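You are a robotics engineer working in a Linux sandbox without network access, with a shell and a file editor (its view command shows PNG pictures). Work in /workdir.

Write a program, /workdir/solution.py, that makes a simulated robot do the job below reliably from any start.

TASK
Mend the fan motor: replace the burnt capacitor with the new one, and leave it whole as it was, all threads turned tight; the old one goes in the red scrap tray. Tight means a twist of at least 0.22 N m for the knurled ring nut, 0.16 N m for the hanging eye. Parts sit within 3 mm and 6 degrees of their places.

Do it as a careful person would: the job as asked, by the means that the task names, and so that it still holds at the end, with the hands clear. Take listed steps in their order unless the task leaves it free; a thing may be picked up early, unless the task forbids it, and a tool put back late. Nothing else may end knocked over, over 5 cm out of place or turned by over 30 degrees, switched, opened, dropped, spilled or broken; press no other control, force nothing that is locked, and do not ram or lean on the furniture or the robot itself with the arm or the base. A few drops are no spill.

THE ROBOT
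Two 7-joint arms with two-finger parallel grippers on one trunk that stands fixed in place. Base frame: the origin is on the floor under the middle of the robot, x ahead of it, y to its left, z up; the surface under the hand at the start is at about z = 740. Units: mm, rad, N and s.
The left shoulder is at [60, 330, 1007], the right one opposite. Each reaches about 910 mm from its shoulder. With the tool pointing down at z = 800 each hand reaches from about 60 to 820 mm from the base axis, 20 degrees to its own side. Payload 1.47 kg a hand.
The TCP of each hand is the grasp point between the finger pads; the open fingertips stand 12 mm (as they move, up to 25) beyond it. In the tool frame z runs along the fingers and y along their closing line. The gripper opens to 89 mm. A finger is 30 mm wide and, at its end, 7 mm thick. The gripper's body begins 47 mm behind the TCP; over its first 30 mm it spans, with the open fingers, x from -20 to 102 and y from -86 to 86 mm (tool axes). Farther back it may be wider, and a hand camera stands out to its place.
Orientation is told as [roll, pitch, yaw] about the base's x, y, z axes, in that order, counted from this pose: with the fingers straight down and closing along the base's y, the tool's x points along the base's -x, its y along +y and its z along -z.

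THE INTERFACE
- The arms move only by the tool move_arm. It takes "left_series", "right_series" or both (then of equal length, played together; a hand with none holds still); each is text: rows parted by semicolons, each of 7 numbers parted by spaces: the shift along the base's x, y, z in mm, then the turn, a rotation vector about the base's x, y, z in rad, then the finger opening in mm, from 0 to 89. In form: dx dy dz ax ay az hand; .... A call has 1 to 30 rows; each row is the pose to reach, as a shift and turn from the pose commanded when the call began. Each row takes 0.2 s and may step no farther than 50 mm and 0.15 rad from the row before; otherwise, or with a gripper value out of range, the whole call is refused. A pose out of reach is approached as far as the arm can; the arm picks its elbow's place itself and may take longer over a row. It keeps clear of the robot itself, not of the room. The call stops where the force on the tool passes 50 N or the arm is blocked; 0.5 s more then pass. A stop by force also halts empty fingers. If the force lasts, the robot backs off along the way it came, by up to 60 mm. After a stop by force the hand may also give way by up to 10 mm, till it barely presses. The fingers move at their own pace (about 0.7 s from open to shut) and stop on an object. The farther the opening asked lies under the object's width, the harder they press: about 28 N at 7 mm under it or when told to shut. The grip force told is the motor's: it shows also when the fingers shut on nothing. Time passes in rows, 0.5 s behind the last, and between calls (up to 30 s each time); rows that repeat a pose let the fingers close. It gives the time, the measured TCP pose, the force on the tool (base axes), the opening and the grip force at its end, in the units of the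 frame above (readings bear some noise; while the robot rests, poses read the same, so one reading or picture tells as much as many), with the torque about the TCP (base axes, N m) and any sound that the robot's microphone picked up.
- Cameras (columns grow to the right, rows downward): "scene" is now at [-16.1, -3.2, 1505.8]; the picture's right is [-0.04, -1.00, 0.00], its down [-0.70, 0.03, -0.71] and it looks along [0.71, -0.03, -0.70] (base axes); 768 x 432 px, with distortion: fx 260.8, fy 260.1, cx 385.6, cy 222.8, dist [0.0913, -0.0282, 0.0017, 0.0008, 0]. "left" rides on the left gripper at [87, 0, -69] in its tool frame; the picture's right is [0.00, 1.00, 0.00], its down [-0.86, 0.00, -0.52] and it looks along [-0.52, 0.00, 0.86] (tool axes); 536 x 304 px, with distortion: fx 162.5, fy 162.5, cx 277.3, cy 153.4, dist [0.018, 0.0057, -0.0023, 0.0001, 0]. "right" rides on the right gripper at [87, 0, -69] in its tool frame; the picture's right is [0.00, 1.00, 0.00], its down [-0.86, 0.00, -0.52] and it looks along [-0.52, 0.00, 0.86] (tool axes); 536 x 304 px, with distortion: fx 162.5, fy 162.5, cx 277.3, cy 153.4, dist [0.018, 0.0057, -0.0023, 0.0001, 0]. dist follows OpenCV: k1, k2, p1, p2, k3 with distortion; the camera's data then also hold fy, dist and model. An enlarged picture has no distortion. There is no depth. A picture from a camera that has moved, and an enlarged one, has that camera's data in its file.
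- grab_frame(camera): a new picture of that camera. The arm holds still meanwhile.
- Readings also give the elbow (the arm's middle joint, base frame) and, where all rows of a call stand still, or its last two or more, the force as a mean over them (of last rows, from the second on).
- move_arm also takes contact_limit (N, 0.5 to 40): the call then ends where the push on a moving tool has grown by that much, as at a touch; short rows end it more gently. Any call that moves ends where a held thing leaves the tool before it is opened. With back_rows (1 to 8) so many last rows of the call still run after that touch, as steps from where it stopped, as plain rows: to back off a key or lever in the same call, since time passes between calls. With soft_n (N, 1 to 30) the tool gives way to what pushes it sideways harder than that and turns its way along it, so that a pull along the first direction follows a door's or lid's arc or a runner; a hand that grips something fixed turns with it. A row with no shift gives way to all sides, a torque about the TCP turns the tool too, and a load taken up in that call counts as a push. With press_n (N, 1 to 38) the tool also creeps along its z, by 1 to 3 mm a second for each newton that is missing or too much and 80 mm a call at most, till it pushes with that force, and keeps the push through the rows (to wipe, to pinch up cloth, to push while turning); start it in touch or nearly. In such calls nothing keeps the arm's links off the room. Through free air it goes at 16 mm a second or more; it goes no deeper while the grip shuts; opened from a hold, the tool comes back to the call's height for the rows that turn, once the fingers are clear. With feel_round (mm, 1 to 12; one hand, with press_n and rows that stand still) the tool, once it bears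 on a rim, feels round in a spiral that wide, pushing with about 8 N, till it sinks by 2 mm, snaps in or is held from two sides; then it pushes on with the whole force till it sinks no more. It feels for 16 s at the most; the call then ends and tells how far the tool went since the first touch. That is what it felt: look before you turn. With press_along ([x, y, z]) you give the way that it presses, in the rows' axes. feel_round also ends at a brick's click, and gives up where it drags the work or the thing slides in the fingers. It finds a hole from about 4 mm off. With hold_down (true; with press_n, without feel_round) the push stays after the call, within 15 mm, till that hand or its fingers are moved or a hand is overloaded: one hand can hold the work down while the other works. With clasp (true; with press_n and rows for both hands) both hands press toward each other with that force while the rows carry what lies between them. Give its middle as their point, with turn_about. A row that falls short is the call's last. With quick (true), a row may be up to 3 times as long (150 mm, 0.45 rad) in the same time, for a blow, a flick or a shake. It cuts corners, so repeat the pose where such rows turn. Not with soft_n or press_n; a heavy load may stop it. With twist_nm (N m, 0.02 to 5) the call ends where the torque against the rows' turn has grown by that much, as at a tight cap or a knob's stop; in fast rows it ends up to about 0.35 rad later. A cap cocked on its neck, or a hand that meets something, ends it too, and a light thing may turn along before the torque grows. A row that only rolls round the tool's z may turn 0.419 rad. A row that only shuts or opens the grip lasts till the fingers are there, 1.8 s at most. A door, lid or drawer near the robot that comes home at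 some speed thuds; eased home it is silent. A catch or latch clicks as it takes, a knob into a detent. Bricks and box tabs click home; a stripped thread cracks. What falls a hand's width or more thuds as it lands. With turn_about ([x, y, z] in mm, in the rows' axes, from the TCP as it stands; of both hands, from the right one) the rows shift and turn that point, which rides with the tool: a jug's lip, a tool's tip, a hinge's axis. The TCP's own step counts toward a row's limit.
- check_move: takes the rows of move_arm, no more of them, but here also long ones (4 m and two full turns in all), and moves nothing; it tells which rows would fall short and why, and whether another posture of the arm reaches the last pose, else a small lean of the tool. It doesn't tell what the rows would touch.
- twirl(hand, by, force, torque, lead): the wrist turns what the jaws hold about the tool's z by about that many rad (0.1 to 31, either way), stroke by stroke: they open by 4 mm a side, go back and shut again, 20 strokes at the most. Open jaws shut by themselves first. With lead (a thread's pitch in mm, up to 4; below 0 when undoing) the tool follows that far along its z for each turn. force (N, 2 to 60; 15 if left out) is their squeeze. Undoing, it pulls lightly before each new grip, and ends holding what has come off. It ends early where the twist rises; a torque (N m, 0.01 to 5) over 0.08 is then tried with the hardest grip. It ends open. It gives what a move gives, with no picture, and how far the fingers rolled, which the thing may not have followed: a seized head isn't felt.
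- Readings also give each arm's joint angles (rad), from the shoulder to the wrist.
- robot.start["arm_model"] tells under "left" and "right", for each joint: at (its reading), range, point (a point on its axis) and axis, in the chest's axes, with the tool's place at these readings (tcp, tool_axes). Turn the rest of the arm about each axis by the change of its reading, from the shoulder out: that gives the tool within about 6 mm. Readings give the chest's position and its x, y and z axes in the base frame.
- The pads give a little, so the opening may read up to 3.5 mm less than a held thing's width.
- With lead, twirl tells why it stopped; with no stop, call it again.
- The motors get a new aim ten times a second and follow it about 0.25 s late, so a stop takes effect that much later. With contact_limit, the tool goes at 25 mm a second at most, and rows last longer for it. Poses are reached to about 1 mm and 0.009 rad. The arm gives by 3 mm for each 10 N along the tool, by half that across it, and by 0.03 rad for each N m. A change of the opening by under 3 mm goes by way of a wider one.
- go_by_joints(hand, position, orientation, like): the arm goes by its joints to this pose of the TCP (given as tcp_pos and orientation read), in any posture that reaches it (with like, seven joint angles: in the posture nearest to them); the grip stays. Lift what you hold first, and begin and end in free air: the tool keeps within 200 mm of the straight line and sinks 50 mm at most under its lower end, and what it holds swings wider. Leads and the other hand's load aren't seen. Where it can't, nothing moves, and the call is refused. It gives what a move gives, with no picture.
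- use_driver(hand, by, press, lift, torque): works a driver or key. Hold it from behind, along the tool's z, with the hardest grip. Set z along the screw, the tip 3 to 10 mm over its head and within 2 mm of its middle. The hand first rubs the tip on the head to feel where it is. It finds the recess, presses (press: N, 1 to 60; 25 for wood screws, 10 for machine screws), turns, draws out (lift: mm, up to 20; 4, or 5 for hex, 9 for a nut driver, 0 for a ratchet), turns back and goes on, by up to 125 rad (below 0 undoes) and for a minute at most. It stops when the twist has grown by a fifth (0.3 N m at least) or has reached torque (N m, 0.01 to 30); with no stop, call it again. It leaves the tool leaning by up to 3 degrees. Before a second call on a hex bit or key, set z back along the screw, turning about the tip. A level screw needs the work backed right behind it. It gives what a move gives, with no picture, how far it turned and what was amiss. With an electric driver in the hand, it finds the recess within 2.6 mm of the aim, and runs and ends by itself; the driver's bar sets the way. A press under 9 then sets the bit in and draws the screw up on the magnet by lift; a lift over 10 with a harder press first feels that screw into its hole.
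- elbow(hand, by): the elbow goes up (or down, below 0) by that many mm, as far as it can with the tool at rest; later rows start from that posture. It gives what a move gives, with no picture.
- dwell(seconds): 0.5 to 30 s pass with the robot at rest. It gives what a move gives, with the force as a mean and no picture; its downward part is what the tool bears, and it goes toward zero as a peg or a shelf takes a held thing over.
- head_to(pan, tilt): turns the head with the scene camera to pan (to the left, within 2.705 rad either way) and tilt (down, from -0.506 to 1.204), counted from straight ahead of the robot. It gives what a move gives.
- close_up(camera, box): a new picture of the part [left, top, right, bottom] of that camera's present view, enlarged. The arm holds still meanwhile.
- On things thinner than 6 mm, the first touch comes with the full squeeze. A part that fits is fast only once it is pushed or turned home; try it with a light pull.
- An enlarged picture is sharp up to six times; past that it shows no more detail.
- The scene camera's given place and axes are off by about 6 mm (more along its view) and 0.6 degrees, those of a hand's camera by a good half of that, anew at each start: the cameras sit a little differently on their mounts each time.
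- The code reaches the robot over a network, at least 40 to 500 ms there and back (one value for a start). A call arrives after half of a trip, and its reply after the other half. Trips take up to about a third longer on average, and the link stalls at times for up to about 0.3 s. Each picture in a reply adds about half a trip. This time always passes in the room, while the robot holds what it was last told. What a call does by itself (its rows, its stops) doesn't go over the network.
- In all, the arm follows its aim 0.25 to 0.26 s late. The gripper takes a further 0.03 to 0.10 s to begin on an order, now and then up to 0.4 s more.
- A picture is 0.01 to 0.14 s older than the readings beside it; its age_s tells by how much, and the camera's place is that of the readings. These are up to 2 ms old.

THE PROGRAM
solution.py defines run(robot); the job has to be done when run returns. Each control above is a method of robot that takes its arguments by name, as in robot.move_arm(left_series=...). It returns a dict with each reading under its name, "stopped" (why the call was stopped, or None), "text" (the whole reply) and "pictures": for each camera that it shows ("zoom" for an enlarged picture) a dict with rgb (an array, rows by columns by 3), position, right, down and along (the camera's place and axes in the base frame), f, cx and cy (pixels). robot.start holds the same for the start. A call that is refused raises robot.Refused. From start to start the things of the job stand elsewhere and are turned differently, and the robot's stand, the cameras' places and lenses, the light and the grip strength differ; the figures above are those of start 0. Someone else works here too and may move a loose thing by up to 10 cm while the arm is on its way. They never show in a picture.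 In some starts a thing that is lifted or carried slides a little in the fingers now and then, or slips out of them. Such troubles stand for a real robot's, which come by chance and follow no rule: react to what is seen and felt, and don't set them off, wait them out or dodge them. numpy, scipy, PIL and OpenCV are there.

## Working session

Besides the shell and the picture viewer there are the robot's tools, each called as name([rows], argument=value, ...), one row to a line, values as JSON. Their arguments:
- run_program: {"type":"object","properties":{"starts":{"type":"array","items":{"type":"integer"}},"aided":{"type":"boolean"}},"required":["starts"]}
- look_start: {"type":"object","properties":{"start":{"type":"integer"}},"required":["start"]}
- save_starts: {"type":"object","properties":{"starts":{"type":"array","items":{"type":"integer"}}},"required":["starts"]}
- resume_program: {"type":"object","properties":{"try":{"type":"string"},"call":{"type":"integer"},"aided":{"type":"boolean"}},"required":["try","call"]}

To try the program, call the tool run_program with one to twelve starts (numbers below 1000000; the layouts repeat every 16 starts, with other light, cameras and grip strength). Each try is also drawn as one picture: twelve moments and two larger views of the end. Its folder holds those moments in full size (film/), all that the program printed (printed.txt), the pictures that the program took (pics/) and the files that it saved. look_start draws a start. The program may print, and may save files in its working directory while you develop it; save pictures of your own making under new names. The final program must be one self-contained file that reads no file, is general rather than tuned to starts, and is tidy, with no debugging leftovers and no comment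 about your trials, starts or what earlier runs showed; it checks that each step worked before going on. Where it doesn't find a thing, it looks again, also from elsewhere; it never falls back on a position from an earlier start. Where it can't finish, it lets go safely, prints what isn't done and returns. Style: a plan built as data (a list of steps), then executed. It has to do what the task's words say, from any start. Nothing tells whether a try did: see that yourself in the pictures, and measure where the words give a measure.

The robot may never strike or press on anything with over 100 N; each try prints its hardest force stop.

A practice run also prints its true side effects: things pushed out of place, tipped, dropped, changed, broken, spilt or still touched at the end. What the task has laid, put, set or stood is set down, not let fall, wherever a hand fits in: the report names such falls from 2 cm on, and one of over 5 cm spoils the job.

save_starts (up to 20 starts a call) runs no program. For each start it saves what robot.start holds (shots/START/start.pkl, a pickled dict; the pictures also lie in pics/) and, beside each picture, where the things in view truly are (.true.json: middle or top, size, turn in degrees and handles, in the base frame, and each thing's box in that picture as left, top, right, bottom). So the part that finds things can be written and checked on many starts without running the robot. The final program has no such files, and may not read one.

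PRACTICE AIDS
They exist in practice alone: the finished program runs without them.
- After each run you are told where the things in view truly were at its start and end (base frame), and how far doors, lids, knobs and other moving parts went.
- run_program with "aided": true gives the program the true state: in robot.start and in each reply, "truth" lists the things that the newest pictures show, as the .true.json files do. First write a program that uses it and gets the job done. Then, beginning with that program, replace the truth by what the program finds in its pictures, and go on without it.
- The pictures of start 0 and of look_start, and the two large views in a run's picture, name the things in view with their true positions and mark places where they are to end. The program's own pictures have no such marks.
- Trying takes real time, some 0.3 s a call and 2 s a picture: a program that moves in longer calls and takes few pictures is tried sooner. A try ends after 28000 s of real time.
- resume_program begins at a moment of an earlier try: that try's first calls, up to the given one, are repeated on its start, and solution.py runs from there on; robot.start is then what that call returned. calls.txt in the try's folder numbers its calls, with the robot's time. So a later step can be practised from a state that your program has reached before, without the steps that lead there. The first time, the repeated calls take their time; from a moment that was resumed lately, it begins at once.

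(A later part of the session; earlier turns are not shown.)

run_program(starts=[91,1034,1089,1113,1140,1022,1098,1076,1054,97], aided=true)

```text
start 91: the program ran to its end; ended at 850 s after 505 calls; force stops 0; side effects: none; picture: runs/057_start91/film.png
truly, at the start (base frame, mm): canopy middle [600.0, 250.0, 840.0], turned -90.0 degrees; new capacitor middle [464.0, 359.0, 754.0], turned 61.0 degrees; knurled ring nut middle [600.0, 250.0, 884.0], turned -90.0 degrees; hanging eye middle [600.0, 250.0, 920.0], turned -90.0 degrees; fan scrap tray top [630.0, -110.0, 744.0], turned -90.0 degrees
truly, at the end (base frame, mm): canopy middle [600.0, 250.0, 840.0], turned -90.0 degrees; new capacitor middle [569.0, 250.0, 820.0], turned -90.0 degrees; knurled ring nut middle [600.0, 250.0, 884.0], turned -167.0 degrees; hanging eye middle [600.0, 250.0, 920.0], turned 94.0 degrees; burnt capacitor middle [644.0, -107.0, 758.0], turned -90.0 degrees; fan scrap tray top [630.0, -110.0, 744.0], turned -90.0 degrees
[505] The fan motor is mended.

start 1034: the program ran to its end; ended at 863 s after 521 calls; force stops 0; side effects: none; picture: runs/057_start1034/film.png
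truly, at the start (base frame, mm): canopy middle [700.0, 300.0, 840.0], turned -90.0 degrees; new capacitor middle [583.0, 229.0, 754.0], turned -73.0 degrees; knurled ring nut middle [700.0, 300.0, 884.0], turned -90.0 degrees; hanging eye middle [700.0, 300.0, 920.0], turned -90.0 degrees; fan scrap tray top [569.0, 72.0, 744.0], turned 140.0 degrees
truly, at the end (base frame, mm): canopy middle [701.0, 299.0, 840.0], turned -67.0 degrees; new capacitor middle [669.0, 300.0, 820.0], turned -90.0 degrees; knurled ring nut middle [700.0, 300.0, 884.0], turned 164.0 degrees; hanging eye middle [700.0, 300.0, 920.0], turned 95.0 degrees; burnt capacitor middle [569.0, 73.0, 758.0], turned -39.0 degrees; fan scrap tray top [569.0, 72.0, 744.0], turned 140.0 degrees
[304] Trouble: the fingers missed the canopy.
[521] The fan motor is mended.

start 1089: the program ran to its end; ended at 812 s after 485 calls; force stops 0; side effects: none; picture: runs/057_start1089/film.png
truly, at the start (base frame, mm): canopy middle [600.0, 150.0, 840.0], turned -90.0 degrees; new capacitor middle [496.0, -126.0, 754.0], turned -133.0 degrees; knurled ring nut middle [600.0, 150.0, 884.0], turned -90.0 degrees; hanging eye middle [600.0, 150.0, 920.0], turned -90.0 degrees; fan scrap tray top [642.0, -92.0, 744.0], turned 92.0 degrees
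truly, at the end (base frame, mm): canopy middle [600.0, 150.0, 840.0], turned -90.0 degrees; new capacitor middle [569.0, 150.0, 820.0], turned -90.0 degrees; knurled ring nut middle [600.0, 150.0, 884.0], turned 167.0 degrees; hanging eye middle [600.0, 150.0, 920.0], turned 91.0 degrees; burnt capacitor middle [653.0, -92.0, 758.0], turned -87.0 degrees; fan scrap tray top [642.0, -92.0, 744.0], turned 92.0 degrees
[485] The fan motor is mended.

start 1113: the program ran to its end; ended at 1002 s after 518 calls; force stops 0; side effects: none; picture: runs/057_start1113/film.png
truly, at the start (base frame, mm): canopy middle [650.0, 200.0, 840.0], turned -90.0 degrees; new capacitor middle [703.0, -18.0, 754.0], turned -9.0 degrees; knurled ring nut middle [650.0, 200.0, 884.0], turned -90.0 degrees; hanging eye middle [650.0, 200.0, 920.0], turned -90.0 degrees; fan scrap tray top [680.0, -160.0, 744.0], turned -90.0 degrees
truly, at the end (base frame, mm): canopy middle [650.0, 200.0, 840.0], turned -90.0 degrees; new capacitor middle [619.0, 200.0, 820.0], turned -90.0 degrees; knurled ring nut middle [650.0, 200.0, 884.0], turned 179.0 degrees; hanging eye middle [650.0, 200.0, 920.0], turned 92.0 degrees; burnt capacitor middle [684.0, -153.0, 758.0], turned -90.0 degrees; fan scrap tray top [680.0, -160.0, 744.0], turned -90.0 degrees
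[518] The fan motor is mended.

start 1140: the program ran to its end; ended at 836 s after 490 calls; force stops 0; side effects: none; picture: runs/057_start1140/film.png
truly, at the start (base frame, mm): canopy middle [600.0, 250.0, 840.0], turned -90.0 degrees; new capacitor middle [600.0, 50.0, 754.0], turned 164.0 degrees; knurled ring nut middle [600.0, 250.0, 884.0], turned -90.0 degrees; hanging eye middle [600.0, 250.0, 920.0], turned -90.0 degrees; fan scrap tray top [560.0, -54.0, 744.0], turned -180.0 degrees
truly, at the end (base frame, mm): canopy middle [601.0, 250.0, 840.0], turned -90.0 degrees; new capacitor middle [569.0, 250.0, 820.0], turned -90.0 degrees; knurled ring nut middle [600.0, 250.0, 884.0], turned -165.0 degrees; hanging eye middle [600.0, 250.0, 920.0], turned 93.0 degrees; burnt capacitor middle [563.0, -51.0, 758.0], turned 0.0 degrees; fan scrap tray top [560.0, -54.0, 744.0], turned -180.0 degrees
[287] Trouble: the canopy does not go into its place.
[490] The fan motor is mended.

start 1022: the program ran to its end; ended at 892 s after 527 calls; force stops 0; side effects: none; picture: runs/057_start1022/film.png
truly, at the start (base frame, mm): canopy middle [650.0, 200.0, 840.0], turned -90.0 degrees; new capacitor middle [749.0, 51.0, 754.0], turned -28.0 degrees; knurled ring nut middle [650.0, 200.0, 884.0], turned -90.0 degrees; hanging eye middle [650.0, 200.0, 920.0], turned -90.0 degrees; fan scrap tray top [680.0, -160.0, 744.0], turned -90.0 degrees
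truly, at the end (base frame, mm): canopy middle [651.0, 201.0, 840.0], turned -90.0 degrees; new capacitor middle [619.0, 200.0, 820.0], turned -90.0 degrees; knurled ring nut middle [650.0, 200.0, 884.0], turned -166.0 degrees; hanging eye middle [650.0, 200.0, 920.0], turned 92.0 degrees; burnt capacitor middle [688.0, -162.0, 758.0], turned -90.0 degrees; fan scrap tray top [680.0, -160.0, 744.0], turned -90.0 degrees
[527] The fan motor is mended.

start 1098: the program ran to its end; ended at 814 s after 462 calls; force stops 0; side effects: none; picture: runs/057_start1098/film.png
truly, at the start (base frame, mm): canopy middle [700.0, 300.0, 840.0], turned -90.0 degrees; new capacitor middle [583.0, 229.0, 754.0], turned -73.0 degrees; knurled ring nut middle [700.0, 300.0, 884.0], turned -90.0 degrees; hanging eye middle [700.0, 300.0, 920.0], turned -90.0 degrees; fan scrap tray top [569.0, 72.0, 744.0], turned 140.0 degrees
truly, at the end (base frame, mm): canopy middle [701.0, 300.0, 840.0], turned -90.0 degrees; new capacitor middle [669.0, 300.0, 820.0], turned -90.0 degrees; knurled ring nut middle [700.0, 300.0, 884.0], turned 164.0 degrees; hanging eye middle [700.0, 300.0, 920.0], turned 95.0 degrees; burnt capacitor middle [570.0, 73.0, 758.0], turned -40.0 degrees; fan scrap tray top [569.0, 72.0, 744.0], turned 140.0 degrees
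[462] The fan motor is mended.

start 1076: the program ran to its end; ended at 789 s after 474 calls; force stops 0; side effects: none; picture: runs/057_start1076/film.png
truly, at the start (base frame, mm): canopy middle [600.0, 250.0, 840.0], turned -90.0 degrees; new capacitor middle [600.0, 50.0, 754.0], turned 164.0 degrees; knurled ring nut middle [600.0, 250.0, 884.0], turned -90.0 degrees; hanging eye middle [600.0, 250.0, 920.0], turned -90.0 degrees; fan scrap tray top [560.0, -54.0, 744.0], turned -180.0 degrees
truly, at the end (base frame, mm): canopy middle [601.0, 250.0, 840.0], turned -90.0 degrees; new capacitor middle [569.0, 250.0, 820.0], turned -90.0 degrees; knurled ring nut middle [600.0, 250.0, 884.0], turned -167.0 degrees; hanging eye middle [600.0, 250.0, 920.0], turned 95.0 degrees; burnt capacitor middle [565.0, -51.0, 758.0], turned 0.0 degrees; fan scrap tray top [560.0, -54.0, 744.0], turned -180.0 degrees
[474] The fan motor is mended.

start 1054: the program ran to its end; ended at 974 s after 493 calls; force stops 0; side effects: none; picture: runs/057_start1054/film.png
truly, at the start (base frame, mm): canopy middle [650.0, 200.0, 840.0], turned -90.0 degrees; new capacitor middle [749.0, 51.0, 754.0], turned -28.0 degrees; knurled ring nut middle [650.0, 200.0, 884.0], turned -90.0 degrees; hanging eye middle [650.0, 200.0, 920.0], turned -90.0 degrees; fan scrap tray top [680.0, -160.0, 744.0], turned -90.0 degrees
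truly, at the end (base frame, mm): canopy middle [651.0, 200.0, 840.0], turned -90.0 degrees; new capacitor middle [619.0, 200.0, 820.0], turned -90.0 degrees; knurled ring nut middle [650.0, 200.0, 884.0], turned 179.0 degrees; hanging eye middle [650.0, 200.0, 920.0], turned 88.0 degrees; burnt capacitor middle [691.0, -164.0, 758.0], turned -90.0 degrees; fan scrap tray top [680.0, -160.0, 744.0], turned -90.0 degrees
[493] The fan motor is mended.

start 97: the program ran to its end; ended at 844 s after 494 calls; force stops 0; side effects: none; picture: runs/057_start97/film.png
truly, at the start (base frame, mm): canopy middle [600.0, 150.0, 840.0], turned -90.0 degrees; new capacitor middle [496.0, -126.0, 754.0], turned -133.0 degrees; knurled ring nut middle [600.0, 150.0, 884.0], turned -90.0 degrees; hanging eye middle [600.0, 150.0, 920.0], turned -90.0 degrees; fan scrap tray top [642.0, -92.0, 744.0], turned 92.0 degrees
truly, at the end (base frame, mm): canopy middle [601.0, 150.0, 840.0], turned -95.0 degrees; new capacitor middle [569.0, 150.0, 820.0], turned -90.0 degrees; knurled ring nut middle [600.0, 150.0, 884.0], turned -161.0 degrees; hanging eye middle [600.0, 150.0, 920.0], turned 92.0 degrees; burnt capacitor middle [653.0, -90.0, 758.0], turned -89.0 degrees; fan scrap tray top [642.0, -92.0, 744.0], turned 92.0 degrees
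[494] The fan motor is mended.
```

```bash
cd /workdir && cat build.sh && ./build.sh; wc -l solution.py; awk 'length>130' solution.py | wc -l; grep -n "open(\|pickle\|imwrite\|truth" solution.py | head
```

```text
#!/bin/bash
# build.sh [dev files...]: concatenates the sources and the given dev files into solution.py
cd /workdir; cat src/*.py "$@" > solution.py; python3 -m pyflakes solution.py 2>/dev/null | grep -v "LOG\|redefinition"; python3 -c "import ast;ast.parse(open('solution.py').read())"; wc -l solution.py
1707 solution.py
1707 solution.py
0
```

```bash
cd /workdir && sed -n 1,600p solution.py
```

```text
"""Replaces the burnt capacitor of a fan motor and puts the motor together again.

The plan at the end of the file lists the steps. Units are mm, rad and N, in the robot's base frame.
"""
import itertools
import math
from dataclasses import dataclass, replace
from functools import cache, cached_property

import cv2
import numpy as np
from scipy.optimize import least_squares, minimize
from scipy.spatial.transform import Rotation

X, Y, UP = np.eye(3)
TOOL_DOWN = np.diag([-1.0, 1.0, -1.0])
ROUND = math.pi / 12
SWINGS = sorted(np.arange(-6, 6) * 2 * ROUND, key=abs)
ROLL_LIMIT = 2.75  # of the wrist, to either side
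ARM_LENGTH = 643.0  # from the shoulder to the wrist, nearly stretched


class Trouble(Exception):
    """A step did not work out."""


class Dropped(Trouble):
    """A part has left the fingers."""

    def __init__(self, part, pose):
        super().__init__(f"the {part.name} slipped out of the fingers")
        self.part, self.pose = part, pose


# ---------------------------------------------------------------- geometry

def wrap(angle):
    return (angle + math.pi) % (2 * math.pi) - math.pi


def turn(vector):
    return Rotation.from_rotvec(vector).as_matrix()


def turn_vector(axes):
    return Rotation.from_matrix(axes).as_rotvec()


def turn_between(start, end):
    """The shortest turn from one direction to another."""
    return Rotation.align_vectors([end], [start])[0].as_rotvec()


def rot_z(angle):
    return turn([0.0, 0.0, angle])


def rot_y(angle):
    return turn([0.0, angle, 0.0])


def unit(vector):
    return np.asarray(vector, float) / np.linalg.norm(vector)


def level_distance(a, b):
    return np.linalg.norm(a[..., :2] - b[..., :2], axis=-1)


@dataclass(frozen=True, eq=False)
class Pose:
    """A place with three axes (the columns of a rotation matrix)."""
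    pos: np.ndarray
    axes: np.ndarray

    def __matmul__(self, other):
        return Pose(self.carry(other.pos), self.axes @ other.axes)

    def inverse(self):
        return Pose(-self.axes.T @ self.pos, self.axes.T)

    def carry(self, points):
        return np.asarray(points, float) @ self.axes.T + self.pos

    def shifted(self, delta):
        return Pose(self.pos + delta, self.axes)

    def spun(self, angle):
        return Pose(self.pos, rot_z(angle) @ self.axes)

    @property
    def yaw(self):
        return math.atan2(-self.axes[0, 1], self.axes[1, 1])

    @property
    def stands(self):
        return self.axes[2, 2] > 0.99


def upright(pos, yaw=0.0):
    return Pose(np.array(pos, float), rot_z(yaw))


def tool_pose(pos, yaw, lean=0.0):
    """The tool pointing down, turned by yaw; a positive lean raises the camera side."""
    return Pose(np.array(pos, float), rot_z(yaw) @ rot_y(lean) @ TOOL_DOWN)


# ---------------------------------------------------------------- the arms

def fingertip(opening):
    """How far the fingertips stand beyond the TCP at an opening."""
    return float(np.interp(opening, [0, 10, 25, 40, 55, 70, 89], [24.3, 25.2, 25.3, 24.2, 22.1, 18.9, 12.5]))


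@cache
def hand_points(*openings):
    """Points on the outline of the fingers, the gripper's body and the wrist, in the tool frame."""
    fingers = [(x, side * (opening / 2 + out), fingertip(opening) - back)
               for opening in openings for x in (-15, -5, 5, 15) for side in (-1, 1)
               for out, back in ((0, 0), (8, 0), (17, 18), (26, 33), (34, 48))]
    body = [(x, y, -47) for x in (-20, 0, 20) for y in np.linspace(-86, 86, 9)]
    camera = [(x, y, z) for x in (40, 60, 80, 102) for y in (-40, -20, 0, 20, 40) for z in (-47, -90)]
    wrist = [(r * math.cos(a), r * math.sin(a), z) for r, z in ((52, -100), (62, -170), (62, -250))
             for a in np.arange(16) * math.pi / 8]
    return np.array(fingers + body + camera + wrist, float)


class Hand:
    """One arm: its latest readings, its moves and what it holds."""

    def __init__(self, robot, side):
        self.robot, self.side = robot, side
        self.sign = 1.0 if side == "left" else -1.0
        self.shoulder = np.array([60.0, 330.0 * self.sign, 1007.0])
        self.load, self.hold, self.load_width = None, None, 0.0
        self.snapped = False  # whether a catch was heard since the last grip
        self.missed = []      # poses that the arm did not get to
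        self.read(robot.start)
        self.grip = min(self.opening, 89.0)

    def read(self, reply):
        side = self.side
        self.pos = np.array(reply[side + "_tcp_pos"], float)
        self.pose = Pose(self.pos, Rotation.from_euler("xyz", reply[side + "_orientation"]).as_matrix() @ TOOL_DOWN)
        self.opening = reply[side + "_opening"]
        self.twist = reply[side + "_ft_torque"][2]
        self.joints = reply[side + "_joint angles"]
        self.wrist_roll = self.sign * self.joints[6]
        self.stopped = reply["stopped"]
        self.snapped |= "snap" in reply["text"]

    def bearing(self, pos):
        return math.atan2(pos[1] - self.shoulder[1], pos[0] - self.shoulder[0])

    def roll_for(self, pose):
        """The wrist's roll at a pose: 0 with the camera facing away from the shoulder."""
        return wrap(pose.yaw - self.bearing(pose.pos) - math.pi + 0.25 * self.sign) - 0.25 * self.sign

    def swing_to(self, goal):
        """The turn about the vertical that takes the tool to a pose with the wrist within its range."""
        roll = self.wrist_roll + wrap(self.roll_for(self.pose) - self.wrist_roll)
        return self.roll_for(goal) - roll + wrap(self.bearing(goal.pos) - self.bearing(self.pos))

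    def stretch_for(self, pose):
        """The distance from the shoulder to the wrist joint at a pose."""
        wrist = pose.carry([0, 0, -247]) - self.shoulder
        along = wrist @ pose.axes[:, 2]
        return math.hypot(along, np.linalg.norm(wrist - along * pose.axes[:, 2]) - 76)

    def reaches(self, pose):
        if any(level_distance(pose.pos, miss.pos) < 40 and np.abs(pose.axes - miss.axes).max() < 0.2 for miss in self.missed):
            return False
        body = pose.carry([0, 0, -60])
        if level_distance(body, self.shoulder) < 175 or level_distance(body, self.shoulder * [1, -1, 1]) < 290:
            return False
        least = 100 if pose.axes[2, 2] < -0.99 else 210
        return least < self.stretch_for(pose) < ARM_LENGTH - 13 and -3.15 < self.sign * self.roll_for(pose) < 2.6

    def drawn_in(self, pose):
        """A pose, shifted toward the shoulder as far as it lies out of reach."""
        return pose.shifted(max(self.stretch_for(pose) - ARM_LENGTH, 0) * 1.15 * unit((self.shoulder - pose.pos) * [1, 1, 0]))

    def expect(self, goal):
        """Checks that the tool is about at a pose."""
        if np.linalg.norm(goal.pos - self.pos) > 12 or np.abs(goal.axes - self.pose.axes).max() > 0.1:
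            self.missed.append(goal)
            raise Trouble(f"the {self.side} hand did not get to its goal")

    def rest_pose(self):
        pos = self.shoulder + [210, 210 * self.sign, 143]
        return tool_pose(pos, self.bearing(pos) + math.pi + np.clip(self.wrist_roll, -2.0, 2.0))

    def outline(self):
        """Points on the hand and on what it holds, in the tool frame."""
        points = hand_points(round(self.opening), round(self.opening if self.load else self.grip))
        return np.vstack([points, self.hold.carry(self.load.points)]) if self.load else points

    def order(self, control, **arguments):
        try:
            self.read(control(**arguments))
        except self.robot.Refused as refusal:
            raise Trouble(f"a move of the {self.side} arm was refused: {refusal}")

    def play(self, rows, **options):
        text = "; ".join(" ".join(f"{value:.4f}" for value in [*row, self.grip]) for row in rows)
        self.order(self.robot.move_arm, **{self.side + "_series": text}, **options)
        if self.load and self.opening < max(0.5 * self.load_width, self.load_width - 9):
            part, self.load = self.load, None
            self.set_grip(self.load_width + 12)  # the fingers may have shut on something else
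            raise Dropped(part, self.pose @ self.hold)

    def stay(self, rows=1, **options):
        self.play([[0.0] * 6] * rows, **options)

    def set_grip(self, opening):
        self.grip = opening
        self.stay()

    def shift(self, delta, step=40.0, **options):
        count = min(max(1, math.ceil(np.linalg.norm(delta) / step)), 30)
        self.play([[*(delta * k / count), 0, 0, 0] for k in range(1, count + 1)], **options)

    def roll(self, angle, rise=0.0, step=0.41, rest=0, **options):
        count = max(1, math.ceil(abs(angle) / step))
        rows = [[0, 0, rise * k / count, 0, 0, angle * k / count] for k in range(1, count + 1)]
        self.play(rows + rows[-1:] * rest, **options)

    def way_to(self, goal, swing):
        """The straight way to a pose, rolling by about the swing, as a function of 0..1; and the angle turned."""
        start = self.pose
        tilt = turn_between(start.axes[:, 2], goal.axes[:, 2])
        swing += wrap(-turn_vector(start.axes.T @ turn(-tilt) @ goal.axes)[2] - swing)

        def way(t):
            return Pose(start.pos + t * (goal.pos - start.pos), turn(tilt * t) @ start.axes @ rot_z(-swing * t))
        return way, abs(swing) + np.linalg.norm(tilt)

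    def go(self, goal, swing=0.0, step=45.0, **options):
        """Moves straight to a pose; tells whether it got there."""
        for _ in range(4):
            way, angle = self.way_to(goal, swing)
            count = max(1, math.ceil(np.linalg.norm(goal.pos - self.pos) / step), math.ceil(angle / 0.14))
            poses = [way(k / count) for k in range(1, min(count, 20 if angle > 2.8 else 30) + 1)]
            self.play([[*(p.pos - self.pos), *turn_vector(p.axes @ self.pose.axes.T)] for p in poses], **options)
            if self.stopped or len(poses) == count and np.linalg.norm(goal.pos - self.pos) < 8:
                return not self.stopped
            swing *= 1 - len(poses) / count
        return False

    def retire(self):
        """From high up, goes by the joints to the resting place and into the arm's plain posture."""
        rest = self.rest_pose()
        posture = [-self.sign * self.bearing(rest.pos), -0.6, 0.0, 2.0, 0.0, 1.7, self.sign * self.roll_for(rest)]
        self.order(self.robot.go_by_joints, hand=self.side, position=rest.pos.tolist(),
                   orientation=[0.0, 0.0, rest.yaw], like=posture)
        self.expect(rest)

    def unwind(self):
        """The arm can wind itself into a posture that leads nowhere, with the elbow or the wrist turned over."""
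        _, pitch, swivel, _, twist, bend, _ = self.joints
        if abs(swivel) > 1.7 or abs(math.sin(pitch) * math.sin(swivel)) > 0.75 or bend < 0 and abs(twist) > 1.3:
            rest = self.rest_pose().pos
            self.go(self.drawn_in(self.pose.shifted((rest[2] - self.pos[2]) * UP)), step=20)
            if self.pos[2] < rest[2] - 70:
                self.go(Pose(rest, self.pose.axes), step=20, contact_limit=10)
            if self.pos[2] < rest[2] - 170:
                raise Trouble(f"the {self.side} arm cannot rise")
            self.retire()

    def settle(self, goal, within=0.5, tries=3):
        """Takes out the small error that a move leaves."""
        self.expect(goal)
        for _ in range(tries):
            error, twist = goal.pos - self.pos, turn_vector(goal.axes @ self.pose.axes.T)
            if np.abs(error / [1, 1, 1.5]).max() < within and np.abs(twist).max() < 0.012:
                break
            self.play([[*(0.8 * error), *(0.8 * twist)]])

    def lower(self, depth, force=4.0):
        """Goes down till something is felt; tells whether it was."""
        end = self.pos[2] - depth
        self.shift(-depth * UP, step=2.5, contact_limit=force)
        return bool(self.stopped) or self.pos[2] > end + 3

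    def comes_up(self):
        """Tries a light pull; tells whether the held part follows."""
        height = self.pos[2]
        self.shift(6 * UP, step=2, contact_limit=6)
        return self.pos[2] > height + 3


# ---------------------------------------------------------------- the things

def block(x, y, z):
    return np.array(list(itertools.product(x, y, z)), float)


def turned(*profile):
    """A round body about z, from (radius, height) pairs."""
    angles = np.arange(32) * math.pi / 16
    return np.array([(r * math.cos(a), r * math.sin(a), z) for r, z in profile for a in angles])


def ring(radius, wire, height):
    """A ring in the x-z plane, as a chain of convex pieces."""
    section = turned((wire, 0.0))[::2] + [radius, 0, 0]
    sections = [section @ rot_y(a).T + height * UP for a in np.arange(17) * math.pi / 8]
    return [np.vstack(pair) for pair in zip(sections, sections[1:])]


@cache
def twin_patches(x, y, z):
    return block(np.linspace(*x, 6), np.outer((-1, 1), np.linspace(*y, 8)).ravel(), (z,))[None]


def ball(middle, radius):
    return np.asarray(middle) + radius * np.vstack([np.eye(3), -np.eye(3)])


def diameters(height, width):
    return tuple((height, rot_z(angle) @ Y, width) for angle in np.arange(12) * math.pi / 12)


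@dataclass(frozen=True, eq=False)
class Part:
    """A loose thing. Its frame: origin in the middle of its foot, z up, y along the fingers' closing line."""
    name: str
    pieces: list         # its shape, as convex clouds of points
    tint: str
    period: float        # the turn about z after which it is the same again
    toppled: tuple = ()  # the turns about x and y (degrees) by which it can lie otherwise than upright
    pinches: tuple = ()  # where fingers can hold it: height, closing line, width; the first is used on the motor
    grip: float = 0.0    # on the motor: the TCP over its foot,
    opening: float = 0.0  # and the opening of the fingers round it
    seat: tuple = ()     # its foot on the motor: from the shaft, and over the table
    way_out: tuple = ()  # from the seat: toward the shoulder, and up
    push: float = 5.0    # the force that brings it down there
    pitch: float = 0.0   # of its thread,
    thread: float = 0.0  # and how far over the seat that begins
    tight: float = 0.0   # N m

    @cached_property
    def points(self):
        return np.vstack(self.pieces)

    @cached_property
    def height(self):
        return self.points[:, 2].max()

    @cached_property
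    def middle(self):
        return self.height / 2 * UP

    @cached_property
    def radius(self):
        return np.linalg.norm(self.points - self.middle, axis=1).max()

    @cached_property
    def size(self):
        return np.prod(np.ptp(self.points, axis=0)) ** (1 / 3)

    @property
    def width(self):
        return self.pinches[0][2]

    def resting(self, axes, place):
        """Its pose with these axes when it rests with its middle over a place."""
        return Pose(place - [*(axes @ self.middle)[:2], (self.points @ axes[2]).min()], axes)

    def half_turn(self, axis):
        """Half a turn about its middle, as a pose in its own frame."""
        return Pose(self.middle - turn(math.pi * axis) @ self.middle, turn(math.pi * axis))

    def nearest_alike(self, pose, known):
        """Of the poses that look the same as a pose, the one most like a known pose."""
        if not known or self.period != ROUND:
            return pose
        axis = pose.axes[:, 2]
        if self is NUT and axis @ known.axes[:, 2] < 0:
            axis = -axis
        axes = turn(turn_between(known.axes[:, 2], axis)) @ known.axes
        return Pose(pose.carry(self.middle) - axes @ self.middle, axes)

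    def rests_alike(self, pose, other):
        """Whether it lies on the same kind of side and as high in two poses."""
        return abs(pose.axes[2] @ other.axes[2]) > 0.9 and abs(pose.carry(self.middle)[2] - other.carry(self.middle)[2]) < 3

    def ways_to_rest(self, place):
        """Poses in which it may rest at a place, in steps of 15 degrees."""
        poses = [self.resting(rot_z(yaw), place) for yaw in np.arange(0, self.period - 0.01, ROUND)]
        for angles in self.toppled:
            axes = turn(np.radians([*angles, 0]))
            poses += [self.resting(rot_z(yaw) @ axes, place) for yaw in np.arange(24) * ROUND]
        return poses


CAPACITOR = dict(pieces=[block((-9, 9), (-19, 19), (0, 28))],
                 toppled=((0, 90), (90, 0)), pinches=((16, Y, 38), (16, X, 18), (14, UP, 28)),
                 grip=35, opening=54, seat=(-31, 66), way_out=((0, 24),), push=18.0)
EYE = Part("hanging eye", [turned((11, 0), (11, 16)), *ring(15, 4, 32)], "steel", math.pi,
           toppled=((102, 0),), pinches=((32, Y, 8), (32, X, 38), (25.5, UP, 51), (8, X, 22)),
           grip=46, opening=55, seat=(0, 154), way_out=((0, 26),), pitch=1.25, thread=4.5, tight=0.16)
NUT = Part("ring nut", [turned((18, 0), (18, 12))], "brass", ROUND,
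           toppled=((0, 90),), pinches=diameters(6, 36) + ((6, UP, 12),),
           grip=25.7, opening=52, seat=(0, 138), way_out=((0, 42),), pitch=1.5, thread=9.0, tight=0.22)
CANOPY = Part("canopy", [turned((59.5, 0), (59.5, 28), (52, 44), (20, 58)), turned((19.75, 50), (19.75, 76))], "cream", ROUND,
              toppled=((0, 135), (0, 180)), pinches=diameters(70, 39.5),
              grip=83, opening=58, seat=(0, 62), way_out=((0, 50), (30, 88), (32, 120)))
CLIP = Part("clip", [block((-6, 6), (-26, 26), (29, 32)), block((-6, 6), (-26, -23.3), (0, 32)),
                     block((-6, 6), (23.3, 26), (0, 32))], "orange", math.pi,
            toppled=((0, 90), (0, 180), (90, 0)), pinches=((20, Y, 52), (30, X, 12)),
            grip=36, opening=66, seat=(-31, 66), way_out=((0, 42),), push=18.0)
OLD = Part("burnt capacitor", tint="burnt", period=math.pi, **CAPACITOR)
NEW = Part("new capacitor", tint="blue", period=2 * math.pi, **CAPACITOR)
TRAY = Part("scrap tray", [block((-47, 47), (-62, 62), (0, 4)),
                           *(block((45 * side, 50 * side), (-60, 60), (2, 30)) for side in (-1, 1)),
                           *(block((-45, 45), (60 * side, 65 * side), (2, 30)) for side in (-1, 1))], "red", math.pi)

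# The new capacitor has two lines of print on top and two contacts underneath. For each of these faces: the way it
# looks, its height, and its patches that are marked (1) or blank (-1), as ranges of x and of y to either side.
MARKINGS = [(1, 28, [(1, (0, 6), (0, 6)), (1, (2, 6), (12, 15.5)), (-1, (-6, -2), (12, 15.5))]),
            (-1, 0, [(1, (-1.5, 1.5), (8.5, 11.5)), (-1, (-6, 6), (0, 5)), (-1, (4.5, 7), (7, 15)), (-1, (-7, -4.5), (7, 15))])]

BOARD_HEIGHT, HOUSING_HEIGHT, TRAY_FLOOR = 13.0, 62.0, 4.0
BOARD = [block((-100, 100), (-110, 110), (0, BOARD_HEIGHT)), block((-12, 12), (-128, 128), (0, 8))]
HOUSING = [turned((91, 0), (91, HOUSING_HEIGHT)),
           *(block((80, 110), (-17, 17), (0, 34)) @ rot_z(k * 2 * math.pi / 3) for k in range(3))]
FITTINGS = [turned((9, 0), (9, 168)), block((-44, -18), (-23, 23), (0, 74))]  # the shaft and the socket
CANOPY_ASLANT = CANOPY.resting(rot_y(math.pi / 4), np.array([33.5, 0, HOUSING_HEIGHT]))  # leaning on the shaft's tip
CANOPY_ON_SIDE, RIM = math.radians(135), 5.8  # its tilt when it lies; the opening of fingers shut on its rim
VENT_COUNT, VENT_RADIUS = 24, 67.5
LEAFLET_SLOPE, LEAFLET_HEIGHT = 2.8, 270.0


# ---------------------------------------------------------------- seeing

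def ramp(value, low, high):
    return np.clip((value - low) / (high - low), 0.0, 1.0)


def band(value, low, high, soft):
    return np.minimum(ramp(value, low - soft, low + soft), ramp(value, high + soft, high - soft))


def square(reach):
    return np.ones((2 * round(reach) + 1,) * 2)


# Each tint as a membership of 0..1, from log(R/G), log(B/G) and log(brightness), all relative to the table's grey.
TINTS = {
    "grey": lambda r, b, v: band(r, -0.14, 0.10, 0.02) * band(b, -0.12, 0.10, 0.02) * ramp(v, -1.0, -0.8),
    "cream": lambda r, b, v: band(r - b, 0.085, 0.45, 0.03) * ramp(v, -0.5, -0.3),
    "wood": lambda r, b, v: band(r, 0.22, 0.55, 0.04) * band(b, -0.7, -0.2, 0.04),
    "blue": lambda r, b, v: ramp(b - r, 0.2, 0.5),
    "red": lambda r, b, v: ramp(r, 0.5, 0.8) * ramp(b, -0.45, -0.25),
    "orange": lambda r, b, v: ramp(r + 0.25 * ramp(v, 0.1, 0.4), 0.42, 0.62) * band(-b / np.maximum(r, 0.01), 0.3, 1.9, 0.08),
    "brass": lambda r, b, v: band(r, -0.15, 0.42, 0.06) * ramp(b, -0.45, -0.8),
    "burnt": lambda r, b, v: (band(r, 0.06, 0.62 + 0.25 * ramp(v, -0.4, -0.8), 0.05) * ramp(r - b, 0.15, 0.3)
                              * ramp(v, 0.6, -0.4) ** 0.5),
    "warm": lambda r, b, v: ramp(r - b, 0.0, 0.07),
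    "steel": lambda r, b, v: band(r - b, -0.2, 0.45, 0.1),
    "white": lambda r, b, v: ramp(v, 0.35, 0.55),
    "black": lambda r, b, v: band(r - b, -0.25, 0.25, 0.05) * ramp(v, -0.6, -0.8),
}


def meet_level(camera, rays, z):
    """Where rays, in a camera's axes, come down to a height."""
    rays = rays @ camera.axes.T
    return camera.pos + rays * (z - camera.pos[2]) / np.minimum(rays[..., 2:], -1e-3)


class View:
    """A picture without distortion and the camera that took it."""

    def __init__(self, picture, pose, grey):
        self.rgb = picture["rgb"].astype(np.float32)
        self.f, self.centre = picture["f"], np.array([picture["cx"], picture["cy"]])
        self.pose, self.pos, self.grey = pose, pose.pos, grey

    def shrunk(self, factor):
        rgb = cv2.resize(self.rgb, None, fx=factor, fy=factor, interpolation=cv2.INTER_AREA)
        cx, cy = (self.centre + 0.5) * factor - 0.5
        return View(dict(rgb=rgb, f=self.f * factor, cx=cx, cy=cy), self.pose, self.grey)

    def project(self, points):
        local = (np.asarray(points, float) - self.pos) @ self.pose.axes
        return local[..., :2] / np.maximum(local[..., 2:], 1.0) * self.f + self.centre

    def rays(self, pixels):
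        flat = (np.asarray(pixels, float) - self.centre) / self.f
        return np.concatenate([flat, np.ones_like(flat[..., :1])], -1)

    def on_level(self, pixels, z):
        return meet_level(self.pose, self.rays(pixels), z)

    @cached_property
    def smooth(self):
        return cv2.GaussianBlur(self.rgb, (0, 0), 0.9)

    @cached_property
    def slopes(self):
        """The steepness of the colours, and its direction as the cosine and sine of the doubled angle."""
        logs = np.log(self.smooth + 25)
        dx, dy = cv2.Sobel(logs, -1, 1, 0) / 8, cv2.Sobel(logs, -1, 0, 1) / 8
        power = (dx * dx + dy * dy).mean(2) + 1e-12
        return np.sqrt(power), (dx * dx - dy * dy).mean(2) / power, 2 * (dx * dy).mean(2) / power

    def tint(self, name, scale=1.0):
        """How much each pixel has a tint. Steel is told from the table by its sheen, which needs the pixels per mm."""
        red, green, blue = np.moveaxis(np.log((self.smooth + 4) / (self.grey + 4)), -1, 0)
        share = TINTS[name](red - green, blue - green, np.maximum(red, np.maximum(green, blue)))
        if name in ("cream", "white"):  # where the picture is overexposed, pale things have lost their hue
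            pale = ramp((self.smooth / np.minimum(1.3 * self.grey, 252)).min(2), 0.97, 1.0)
            share = np.maximum(share, pale * ramp(self.smooth.max(2), 244, 252))
        if name == "steel":
            sheen = cv2.morphologyEx(green, cv2.MORPH_GRADIENT, square(1.5 * scale))
            share = share * (0.3 + 0.5 * ramp(sheen, 0.08, 0.25))
        return share.astype(np.float32)

    def sample(self, image, points):
        """What the image shows at a grid of points."""
        pixels = self.project(points).astype(np.float32)
        return cv2.remap(image, pixels[..., 0], pixels[..., 1], cv2.INTER_LINEAR)


def pose_of(picture):
    return Pose(np.array(picture["position"]), np.column_stack([picture["right"], picture["down"], picture["along"]]))


class Camera:
    """Takes enlarged pictures of places in the room. A hand's camera has an error on its mount, which can be calibrated."""

    def __init__(self, robot, hand=None):
        self.robot, self.hand, self.name = robot, hand, hand.side if hand else "scene"
        self.whole = robot.start["pictures"][self.name]
        self.size = np.array(self.whole["rgb"].shape[1::-1])
        self.reading = pose_of(self.whole)
        self.mount = hand.pose.inverse() @ self.reading if hand else None
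        self.error = upright([0, 0, 0])
        self.grey = np.full(3, 128.0, np.float32)

    def look(self, points=None):
        """A picture that takes in the points, or all that the camera sees."""
        low, high = np.zeros(2), self.size
        if points is not None:
            pixels = View(self.whole, self.hand.pose @ self.mount if self.hand else self.reading, self.grey).project(points)
            low, high = pixels.min(0), pixels.max(0)
        span = self.size * np.clip(((high - low) / self.size).max(), 1 / 6, 1)
        corner = np.clip((low + high - span) / 2, 0, self.size - span)
        box = [int(round(v)) for v in (*corner, *(corner + span))]
        picture = self.robot.close_up(camera=self.name, box=box)["pictures"]["zoom"]
        self.reading = pose_of(picture)
        if self.hand:
            self.reading = Pose(self.hand.pos + self.reading.axes @ (self.mount.pos @ self.mount.axes), self.reading.axes)
        return View(picture, self.reading @ self.error, self.grey)

    def learn_grey(self, points, view=None):
        """Takes the table's colour from where a picture, or else the first one, shows these points of it."""
        view = view or View(self.whole, pose_of(self.whole), self.grey)
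        pixels = np.round(view.project(points)).astype(int)
        pixels = pixels[((pixels >= 0) & (pixels < view.rgb.shape[1::-1])).all(1)]
        colours = view.rgb[pixels[:, 1], pixels[:, 0]]
        colours = colours[(np.ptp(colours, axis=1) < 0.5 * colours.max(1)) & (colours.max(1) > 55)]
        if len(colours) > 30:
            self.grey = view.grey = np.median(colours, axis=0)


def find_vents(view, near, level):
    """The rays to the motor's vents that are in full sight and the middle of their circle, or None."""
    light = cv2.GaussianBlur(view.rgb.mean(2), (0, 0), 0.5)
    dark = 1 - light / (1 + cv2.morphologyEx(cv2.GaussianBlur(light, (0, 0), 1), cv2.MORPH_CLOSE, square(8)))
    darkest = cv2.dilate(dark, square(4))
    count, labels, stats, middles = cv2.connectedComponentsWithStats(np.uint8((dark > darkest / 2) & (darkest > 0.33)))
    lengths = np.zeros(count)
    for k in range(1, count):
        if 12 <= stats[k, cv2.CC_STAT_AREA] <= 400:
            spot = view.on_level(np.argwhere(labels == k)[:, ::-1], level)[:, :2]
            narrow, long = np.sqrt(12 * np.abs(np.linalg.eigvalsh(np.cov(spot.T))))
            lengths[k] = long if 4.8 < long < 8.2 and 1.8 < narrow < 3.8 else 0
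    pixels, lengths = middles[lengths > 0], lengths[lengths > 0]
    middles = near[:2] + np.array(list(itertools.product(range(-60, 61), repeat=2)))
    misses = np.abs(level_distance(view.on_level(pixels, level), middles[:, None]) - VENT_RADIUS)
    best = np.argmin(np.minimum(misses, 4).sum(1))
    vents = misses[best] < 3.5
    if vents.sum() < 7:
        return None
    return view.rays(pixels[vents & (lengths > 0.92 * np.median(lengths[vents]))]), middles[best]


def calibrate(camera, sightings, foot, doubt):
    """Fits the camera's error and the motor's pose to sightings (the camera's reading, the rays to vents).

    The doubt is that of the foot's height. The motor's yaw is told up to the vents' spacing.
    """
    def vents(x):
        error, jitters = Pose(x[3:6], turn(x[6:9])), x[9:].reshape(-1, 3)
        spots = np.vstack([meet_level(reading.shifted(jitter) @ error, rays, foot[2] + x[2] + HOUSING_HEIGHT)
                           for (reading, rays), jitter in zip(sightings, jitters)])
```

run_program(starts=[100,101,102,103,104,105,106,107,108,109,110,111])

```text
start 100: the program ran to its end; ended at 968 s after 548 calls; force stops 0; side effects: none; picture: runs/058_start100/film.png
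truly, at the start (base frame, mm): canopy middle [600.0, 250.0, 840.0], turned -90.0 degrees; new capacitor middle [600.0, 50.0, 754.0], turned 164.0 degrees; knurled ring nut middle [600.0, 250.0, 884.0], turned -90.0 degrees; hanging eye middle [600.0, 250.0, 920.0], turned -90.0 degrees; fan scrap tray top [560.0, -54.0, 744.0], turned -180.0 degrees
truly, at the end (base frame, mm): canopy middle [600.0, 249.0, 840.0], turned 87.0 degrees; new capacitor middle [569.0, 250.0, 820.0], turned -90.0 degrees; knurled ring nut middle [600.0, 250.0, 884.0], turned -179.0 degrees; hanging eye middle [600.0, 250.0, 920.0], turned 92.0 degrees; burnt capacitor middle [561.0, -52.0, 758.0], turned 0.0 degrees; fan scrap tray top [560.0, -54.0, 744.0], turned -180.0 degrees
Trouble: the canopy slipped out of the fingers.
Trouble: the clip slipped out of the fingers.
The fan motor is mended.

start 101: the program ran to its end; ended at 808 s after 492 calls; force stops 0; side effects: none; picture: runs/058_start101/film.png
truly, at the start (base frame, mm): canopy middle [600.0, 200.0, 840.0], turned -90.0 degrees; new capacitor middle [480.0, 43.0, 754.0], turned 42.0 degrees; knurled ring nut middle [600.0, 200.0, 884.0], turned -90.0 degrees; hanging eye middle [600.0, 200.0, 920.0], turned -90.0 degrees; fan scrap tray top [630.0, -160.0, 744.0], turned -90.0 degrees
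truly, at the end (base frame, mm): canopy middle [601.0, 200.0, 840.0], turned -90.0 degrees; new capacitor middle [569.0, 200.0, 820.0], turned -90.0 degrees; knurled ring nut middle [600.0, 200.0, 884.0], turned -167.0 degrees; hanging eye middle [600.0, 200.0, 920.0], turned 96.0 degrees; burnt capacitor middle [640.0, -160.0, 758.0], turned -90.0 degrees; fan scrap tray top [630.0, -160.0, 744.0], turned -90.0 degrees
The fan motor is mended.

start 102: the program ran to its end; ended at 994 s after 540 calls; force stops 0; side effects: none; picture: runs/058_start102/film.png
truly, at the start (base frame, mm): canopy middle [650.0, 250.0, 840.0], turned -90.0 degrees; new capacitor middle [451.0, 196.0, 754.0], turned -114.0 degrees; knurled ring nut middle [650.0, 250.0, 884.0], turned -90.0 degrees; hanging eye middle [650.0, 250.0, 920.0], turned -90.0 degrees; fan scrap tray top [654.0, 11.0, 744.0], turned -126.0 degrees
truly, at the end (base frame, mm): canopy middle [651.0, 250.0, 840.0], turned -91.0 degrees; new capacitor middle [619.0, 250.0, 820.0], turned -91.0 degrees; knurled ring nut middle [650.0, 250.0, 884.0], turned -166.0 degrees; hanging eye middle [650.0, 250.0, 920.0], turned 92.0 degrees; burnt capacitor middle [656.0, 12.0, 758.0], turned 54.0 degrees; fan scrap tray top [654.0, 11.0, 744.0], turned -126.0 degrees
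Trouble: the new capacitor slipped out of the fingers.
The fan motor is mended.

start 103: the program ran to its end; ended at 850 s after 495 calls; force stops 0; side effects: none; picture: runs/058_start103/film.png
truly, at the start (base frame, mm): canopy middle [600.0, 200.0, 840.0], turned -90.0 degrees; new capacitor middle [390.0, 156.0, 754.0], turned -159.0 degrees; knurled ring nut middle [600.0, 200.0, 884.0], turned -90.0 degrees; hanging eye middle [600.0, 200.0, 920.0], turned -90.0 degrees; fan scrap tray top [630.0, -160.0, 744.0], turned -90.0 degrees
truly, at the end (base frame, mm): canopy middle [601.0, 199.0, 840.0], turned -90.0 degrees; new capacitor middle [569.0, 200.0, 820.0], turned -90.0 degrees; knurled ring nut middle [600.0, 200.0, 884.0], turned -149.0 degrees; hanging eye middle [600.0, 200.0, 920.0], turned 92.0 degrees; burnt capacitor middle [640.0, -167.0, 758.0], turned -90.0 degrees; fan scrap tray top [630.0, -160.0, 744.0], turned -90.0 degrees
The fan motor is mended.

start 104: the program ran to its end; ended at 1201 s after 635 calls; force stops 0; side effects: none; picture: runs/058_start104/film.png
truly, at the start (base frame, mm): canopy middle [600.0, 150.0, 840.0], turned -90.0 degrees; new capacitor middle [675.0, -12.0, 754.0], turned -18.0 degrees; knurled ring nut middle [600.0, 150.0, 884.0], turned -90.0 degrees; hanging eye middle [600.0, 150.0, 920.0], turned -90.0 degrees; fan scrap tray top [630.0, -210.0, 744.0], turned -90.0 degrees
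truly, at the end (base frame, mm): canopy middle [600.0, 149.0, 840.0], turned -122.0 degrees; new capacitor middle [569.0, 150.0, 820.0], turned -91.0 degrees; knurled ring nut middle [600.0, 150.0, 884.0], turned 166.0 degrees; hanging eye middle [600.0, 150.0, 920.0], turned 95.0 degrees; burnt capacitor middle [634.0, -212.0, 758.0], turned -91.0 degrees; fan scrap tray top [630.0, -210.0, 744.0], turned -90.0 degrees
Trouble: the new capacitor slipped out of the fingers.
Trouble: the canopy slipped out of the fingers.
The fan motor is mended.

start 105: the program ran to its end; ended at 845 s after 493 calls; force stops 0; side effects: none; picture: runs/058_start105/film.png
truly, at the start (base frame, mm): canopy middle [650.0, 200.0, 840.0], turned -90.0 degrees; new capacitor middle [703.0, -18.0, 754.0], turned -9.0 degrees; knurled ring nut middle [650.0, 200.0, 884.0], turned -90.0 degrees; hanging eye middle [650.0, 200.0, 920.0], turned -90.0 degrees; fan scrap tray top [680.0, -160.0, 744.0], turned -90.0 degrees
truly, at the end (base frame, mm): canopy middle [651.0, 199.0, 840.0], turned -90.0 degrees; knurled ring nut middle [650.0, 200.0, 884.0], turned 178.0 degrees; hanging eye middle [650.0, 200.0, 920.0], turned 92.0 degrees; burnt capacitor middle [679.0, -161.0, 758.0], turned -91.0 degrees; fan scrap tray top [680.0, -160.0, 744.0], turned -90.0 degrees
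The fan motor is mended.

start 106: the program ran to its end; ended at 791 s after 493 calls; force stops 0; side effects: none; picture: runs/058_start106/film.png
truly, at the start (base frame, mm): canopy middle [700.0, 300.0, 840.0], turned -90.0 degrees; new capacitor middle [583.0, 229.0, 754.0], turned -73.0 degrees; knurled ring nut middle [700.0, 300.0, 884.0], turned -90.0 degrees; hanging eye middle [700.0, 300.0, 920.0], turned -90.0 degrees; fan scrap tray top [569.0, 72.0, 744.0], turned 140.0 degrees
truly, at the end (base frame, mm): canopy middle [701.0, 300.0, 840.0], turned -90.0 degrees; new capacitor middle [669.0, 300.0, 820.0], turned -90.0 degrees; knurled ring nut middle [700.0, 300.0, 884.0], turned 178.0 degrees; hanging eye middle [700.0, 300.0, 920.0], turned 97.0 degrees; burnt capacitor middle [568.0, 75.0, 758.0], turned -40.0 degrees; fan scrap tray top [569.0, 72.0, 744.0], turned 140.0 degrees
The fan motor is mended.

start 107: the program ran to its end; ended at 823 s after 481 calls; force stops 0; side effects: none; picture: runs/058_start107/film.png
truly, at the start (base frame, mm): canopy middle [600.0, 250.0, 840.0], turned -90.0 degrees; new capacitor middle [463.0, 360.0, 754.0], turned 61.0 degrees; knurled ring nut middle [600.0, 250.0, 884.0], turned -90.0 degrees; hanging eye middle [600.0, 250.0, 920.0], turned -90.0 degrees; fan scrap tray top [630.0, -110.0, 744.0], turned -90.0 degrees
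truly, at the end (base frame, mm): canopy middle [601.0, 250.0, 840.0], turned -90.0 degrees; new capacitor middle [569.0, 250.0, 820.0], turned -90.0 degrees; knurled ring nut middle [600.0, 250.0, 884.0], turned -166.0 degrees; hanging eye middle [600.0, 250.0, 920.0], turned 93.0 degrees; burnt capacitor middle [627.0, -107.0, 758.0], turned 90.0 degrees; fan scrap tray top [630.0, -110.0, 744.0], turned -90.0 degrees
The fan motor is mended.

start 108: the program ran to its end; ended at 924 s after 529 calls; force stops 0; side effects: none; picture: runs/058_start108/film.png
truly, at the start (base frame, mm): canopy middle [700.0, 150.0, 840.0], turned -90.0 degrees; new capacitor middle [720.0, -40.0, 754.0], turned 133.0 degrees; knurled ring nut middle [700.0, 150.0, 884.0], turned -90.0 degrees; hanging eye middle [700.0, 150.0, 920.0], turned -90.0 degrees; fan scrap tray top [730.0, -210.0, 744.0], turned -90.0 degrees
truly, at the end (base frame, mm): canopy middle [701.0, 150.0, 840.0], turned -87.0 degrees; new capacitor middle [669.0, 150.0, 820.0], turned -90.0 degrees; knurled ring nut middle [700.0, 150.0, 884.0], turned -173.0 degrees; hanging eye middle [700.0, 150.0, 920.0], turned 96.0 degrees; burnt capacitor middle [734.0, -212.0, 758.0], turned -90.0 degrees; fan scrap tray top [730.0, -210.0, 744.0], turned -90.0 degrees
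Trouble: the clip slipped out of the fingers.
Trouble: the fingers missed the canopy.
The fan motor is mended.

start 109: the program ran to its end; ended at 911 s after 520 calls; force stops 0; side effects: none; picture: runs/058_start109/film.png
truly, at the start (base frame, mm): canopy middle [650.0, 100.0, 840.0], turned -90.0 degrees; new capacitor middle [486.0, -32.0, 754.0], turned -58.0 degrees; knurled ring nut middle [650.0, 100.0, 884.0], turned -90.0 degrees; hanging eye middle [650.0, 100.0, 920.0], turned -90.0 degrees; fan scrap tray top [680.0, -260.0, 744.0], turned -90.0 degrees
truly, at the end (base frame, mm): canopy middle [650.0, 99.0, 840.0], turned -90.0 degrees; new capacitor middle [619.0, 100.0, 820.0], turned -90.0 degrees; knurled ring nut middle [650.0, 100.0, 884.0], turned -177.0 degrees; hanging eye middle [650.0, 100.0, 920.0], turned 96.0 degrees; burnt capacitor middle [687.0, -259.0, 758.0], turned -90.0 degrees; fan scrap tray top [680.0, -260.0, 744.0], turned -90.0 degrees
Trouble: the ring nut slipped out of the fingers.
The fan motor is mended.

start 110: the program ran to its end; ended at 880 s after 499 calls; force stops 0; side effects: none; picture: runs/058_start110/film.png
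truly, at the start (base frame, mm): canopy middle [650.0, 200.0, 840.0], turned -90.0 degrees; new capacitor middle [749.0, 51.0, 754.0], turned -28.0 degrees; knurled ring nut middle [650.0, 200.0, 884.0], turned -90.0 degrees; hanging eye middle [650.0, 200.0, 920.0], turned -90.0 degrees; fan scrap tray top [680.0, -160.0, 744.0], turned -90.0 degrees
truly, at the end (base frame, mm): canopy middle [650.0, 199.0, 840.0], turned -90.0 degrees; new capacitor middle [619.0, 200.0, 820.0], turned -91.0 degrees; knurled ring nut middle [650.0, 200.0, 884.0], turned -152.0 degrees; hanging eye middle [650.0, 200.0, 920.0], turned 94.0 degrees; burnt capacitor middle [688.0, -158.0, 758.0], turned -89.0 degrees; fan scrap tray top [680.0, -160.0, 744.0], turned -90.0 degrees
The fan motor is mended.

start 111: the program ran to its end; ended at 1121 s after 543 calls; force stops 0; side effects: none; picture: runs/058_start111/film.png
truly, at the start (base frame, mm): canopy middle [650.0, 150.0, 840.0], turned -90.0 degrees; new capacitor middle [711.0, -26.0, 754.0], turned -177.0 degrees; knurled ring nut middle [650.0, 150.0, 884.0], turned -90.0 degrees; hanging eye middle [650.0, 150.0, 920.0], turned -90.0 degrees; fan scrap tray top [611.0, -168.0, 744.0], turned -179.0 degrees
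truly, at the end (base frame, mm): canopy middle [651.0, 150.0, 840.0], turned -90.0 degrees; new capacitor middle [619.0, 150.0, 820.0], turned -90.0 degrees; knurled ring nut middle [650.0, 150.0, 884.0], turned 133.0 degrees; hanging eye middle [650.0, 150.0, 920.0], turned 93.0 degrees; burnt capacitor middle [598.0, -170.0, 758.0], turned -178.0 degrees; fan scrap tray top [611.0, -168.0, 744.0], turned -179.0 degrees
Trouble: the ring nut slipped out of the fingers.
Trouble: the ring nut slipped out of the fingers.
The fan motor is mended.
```

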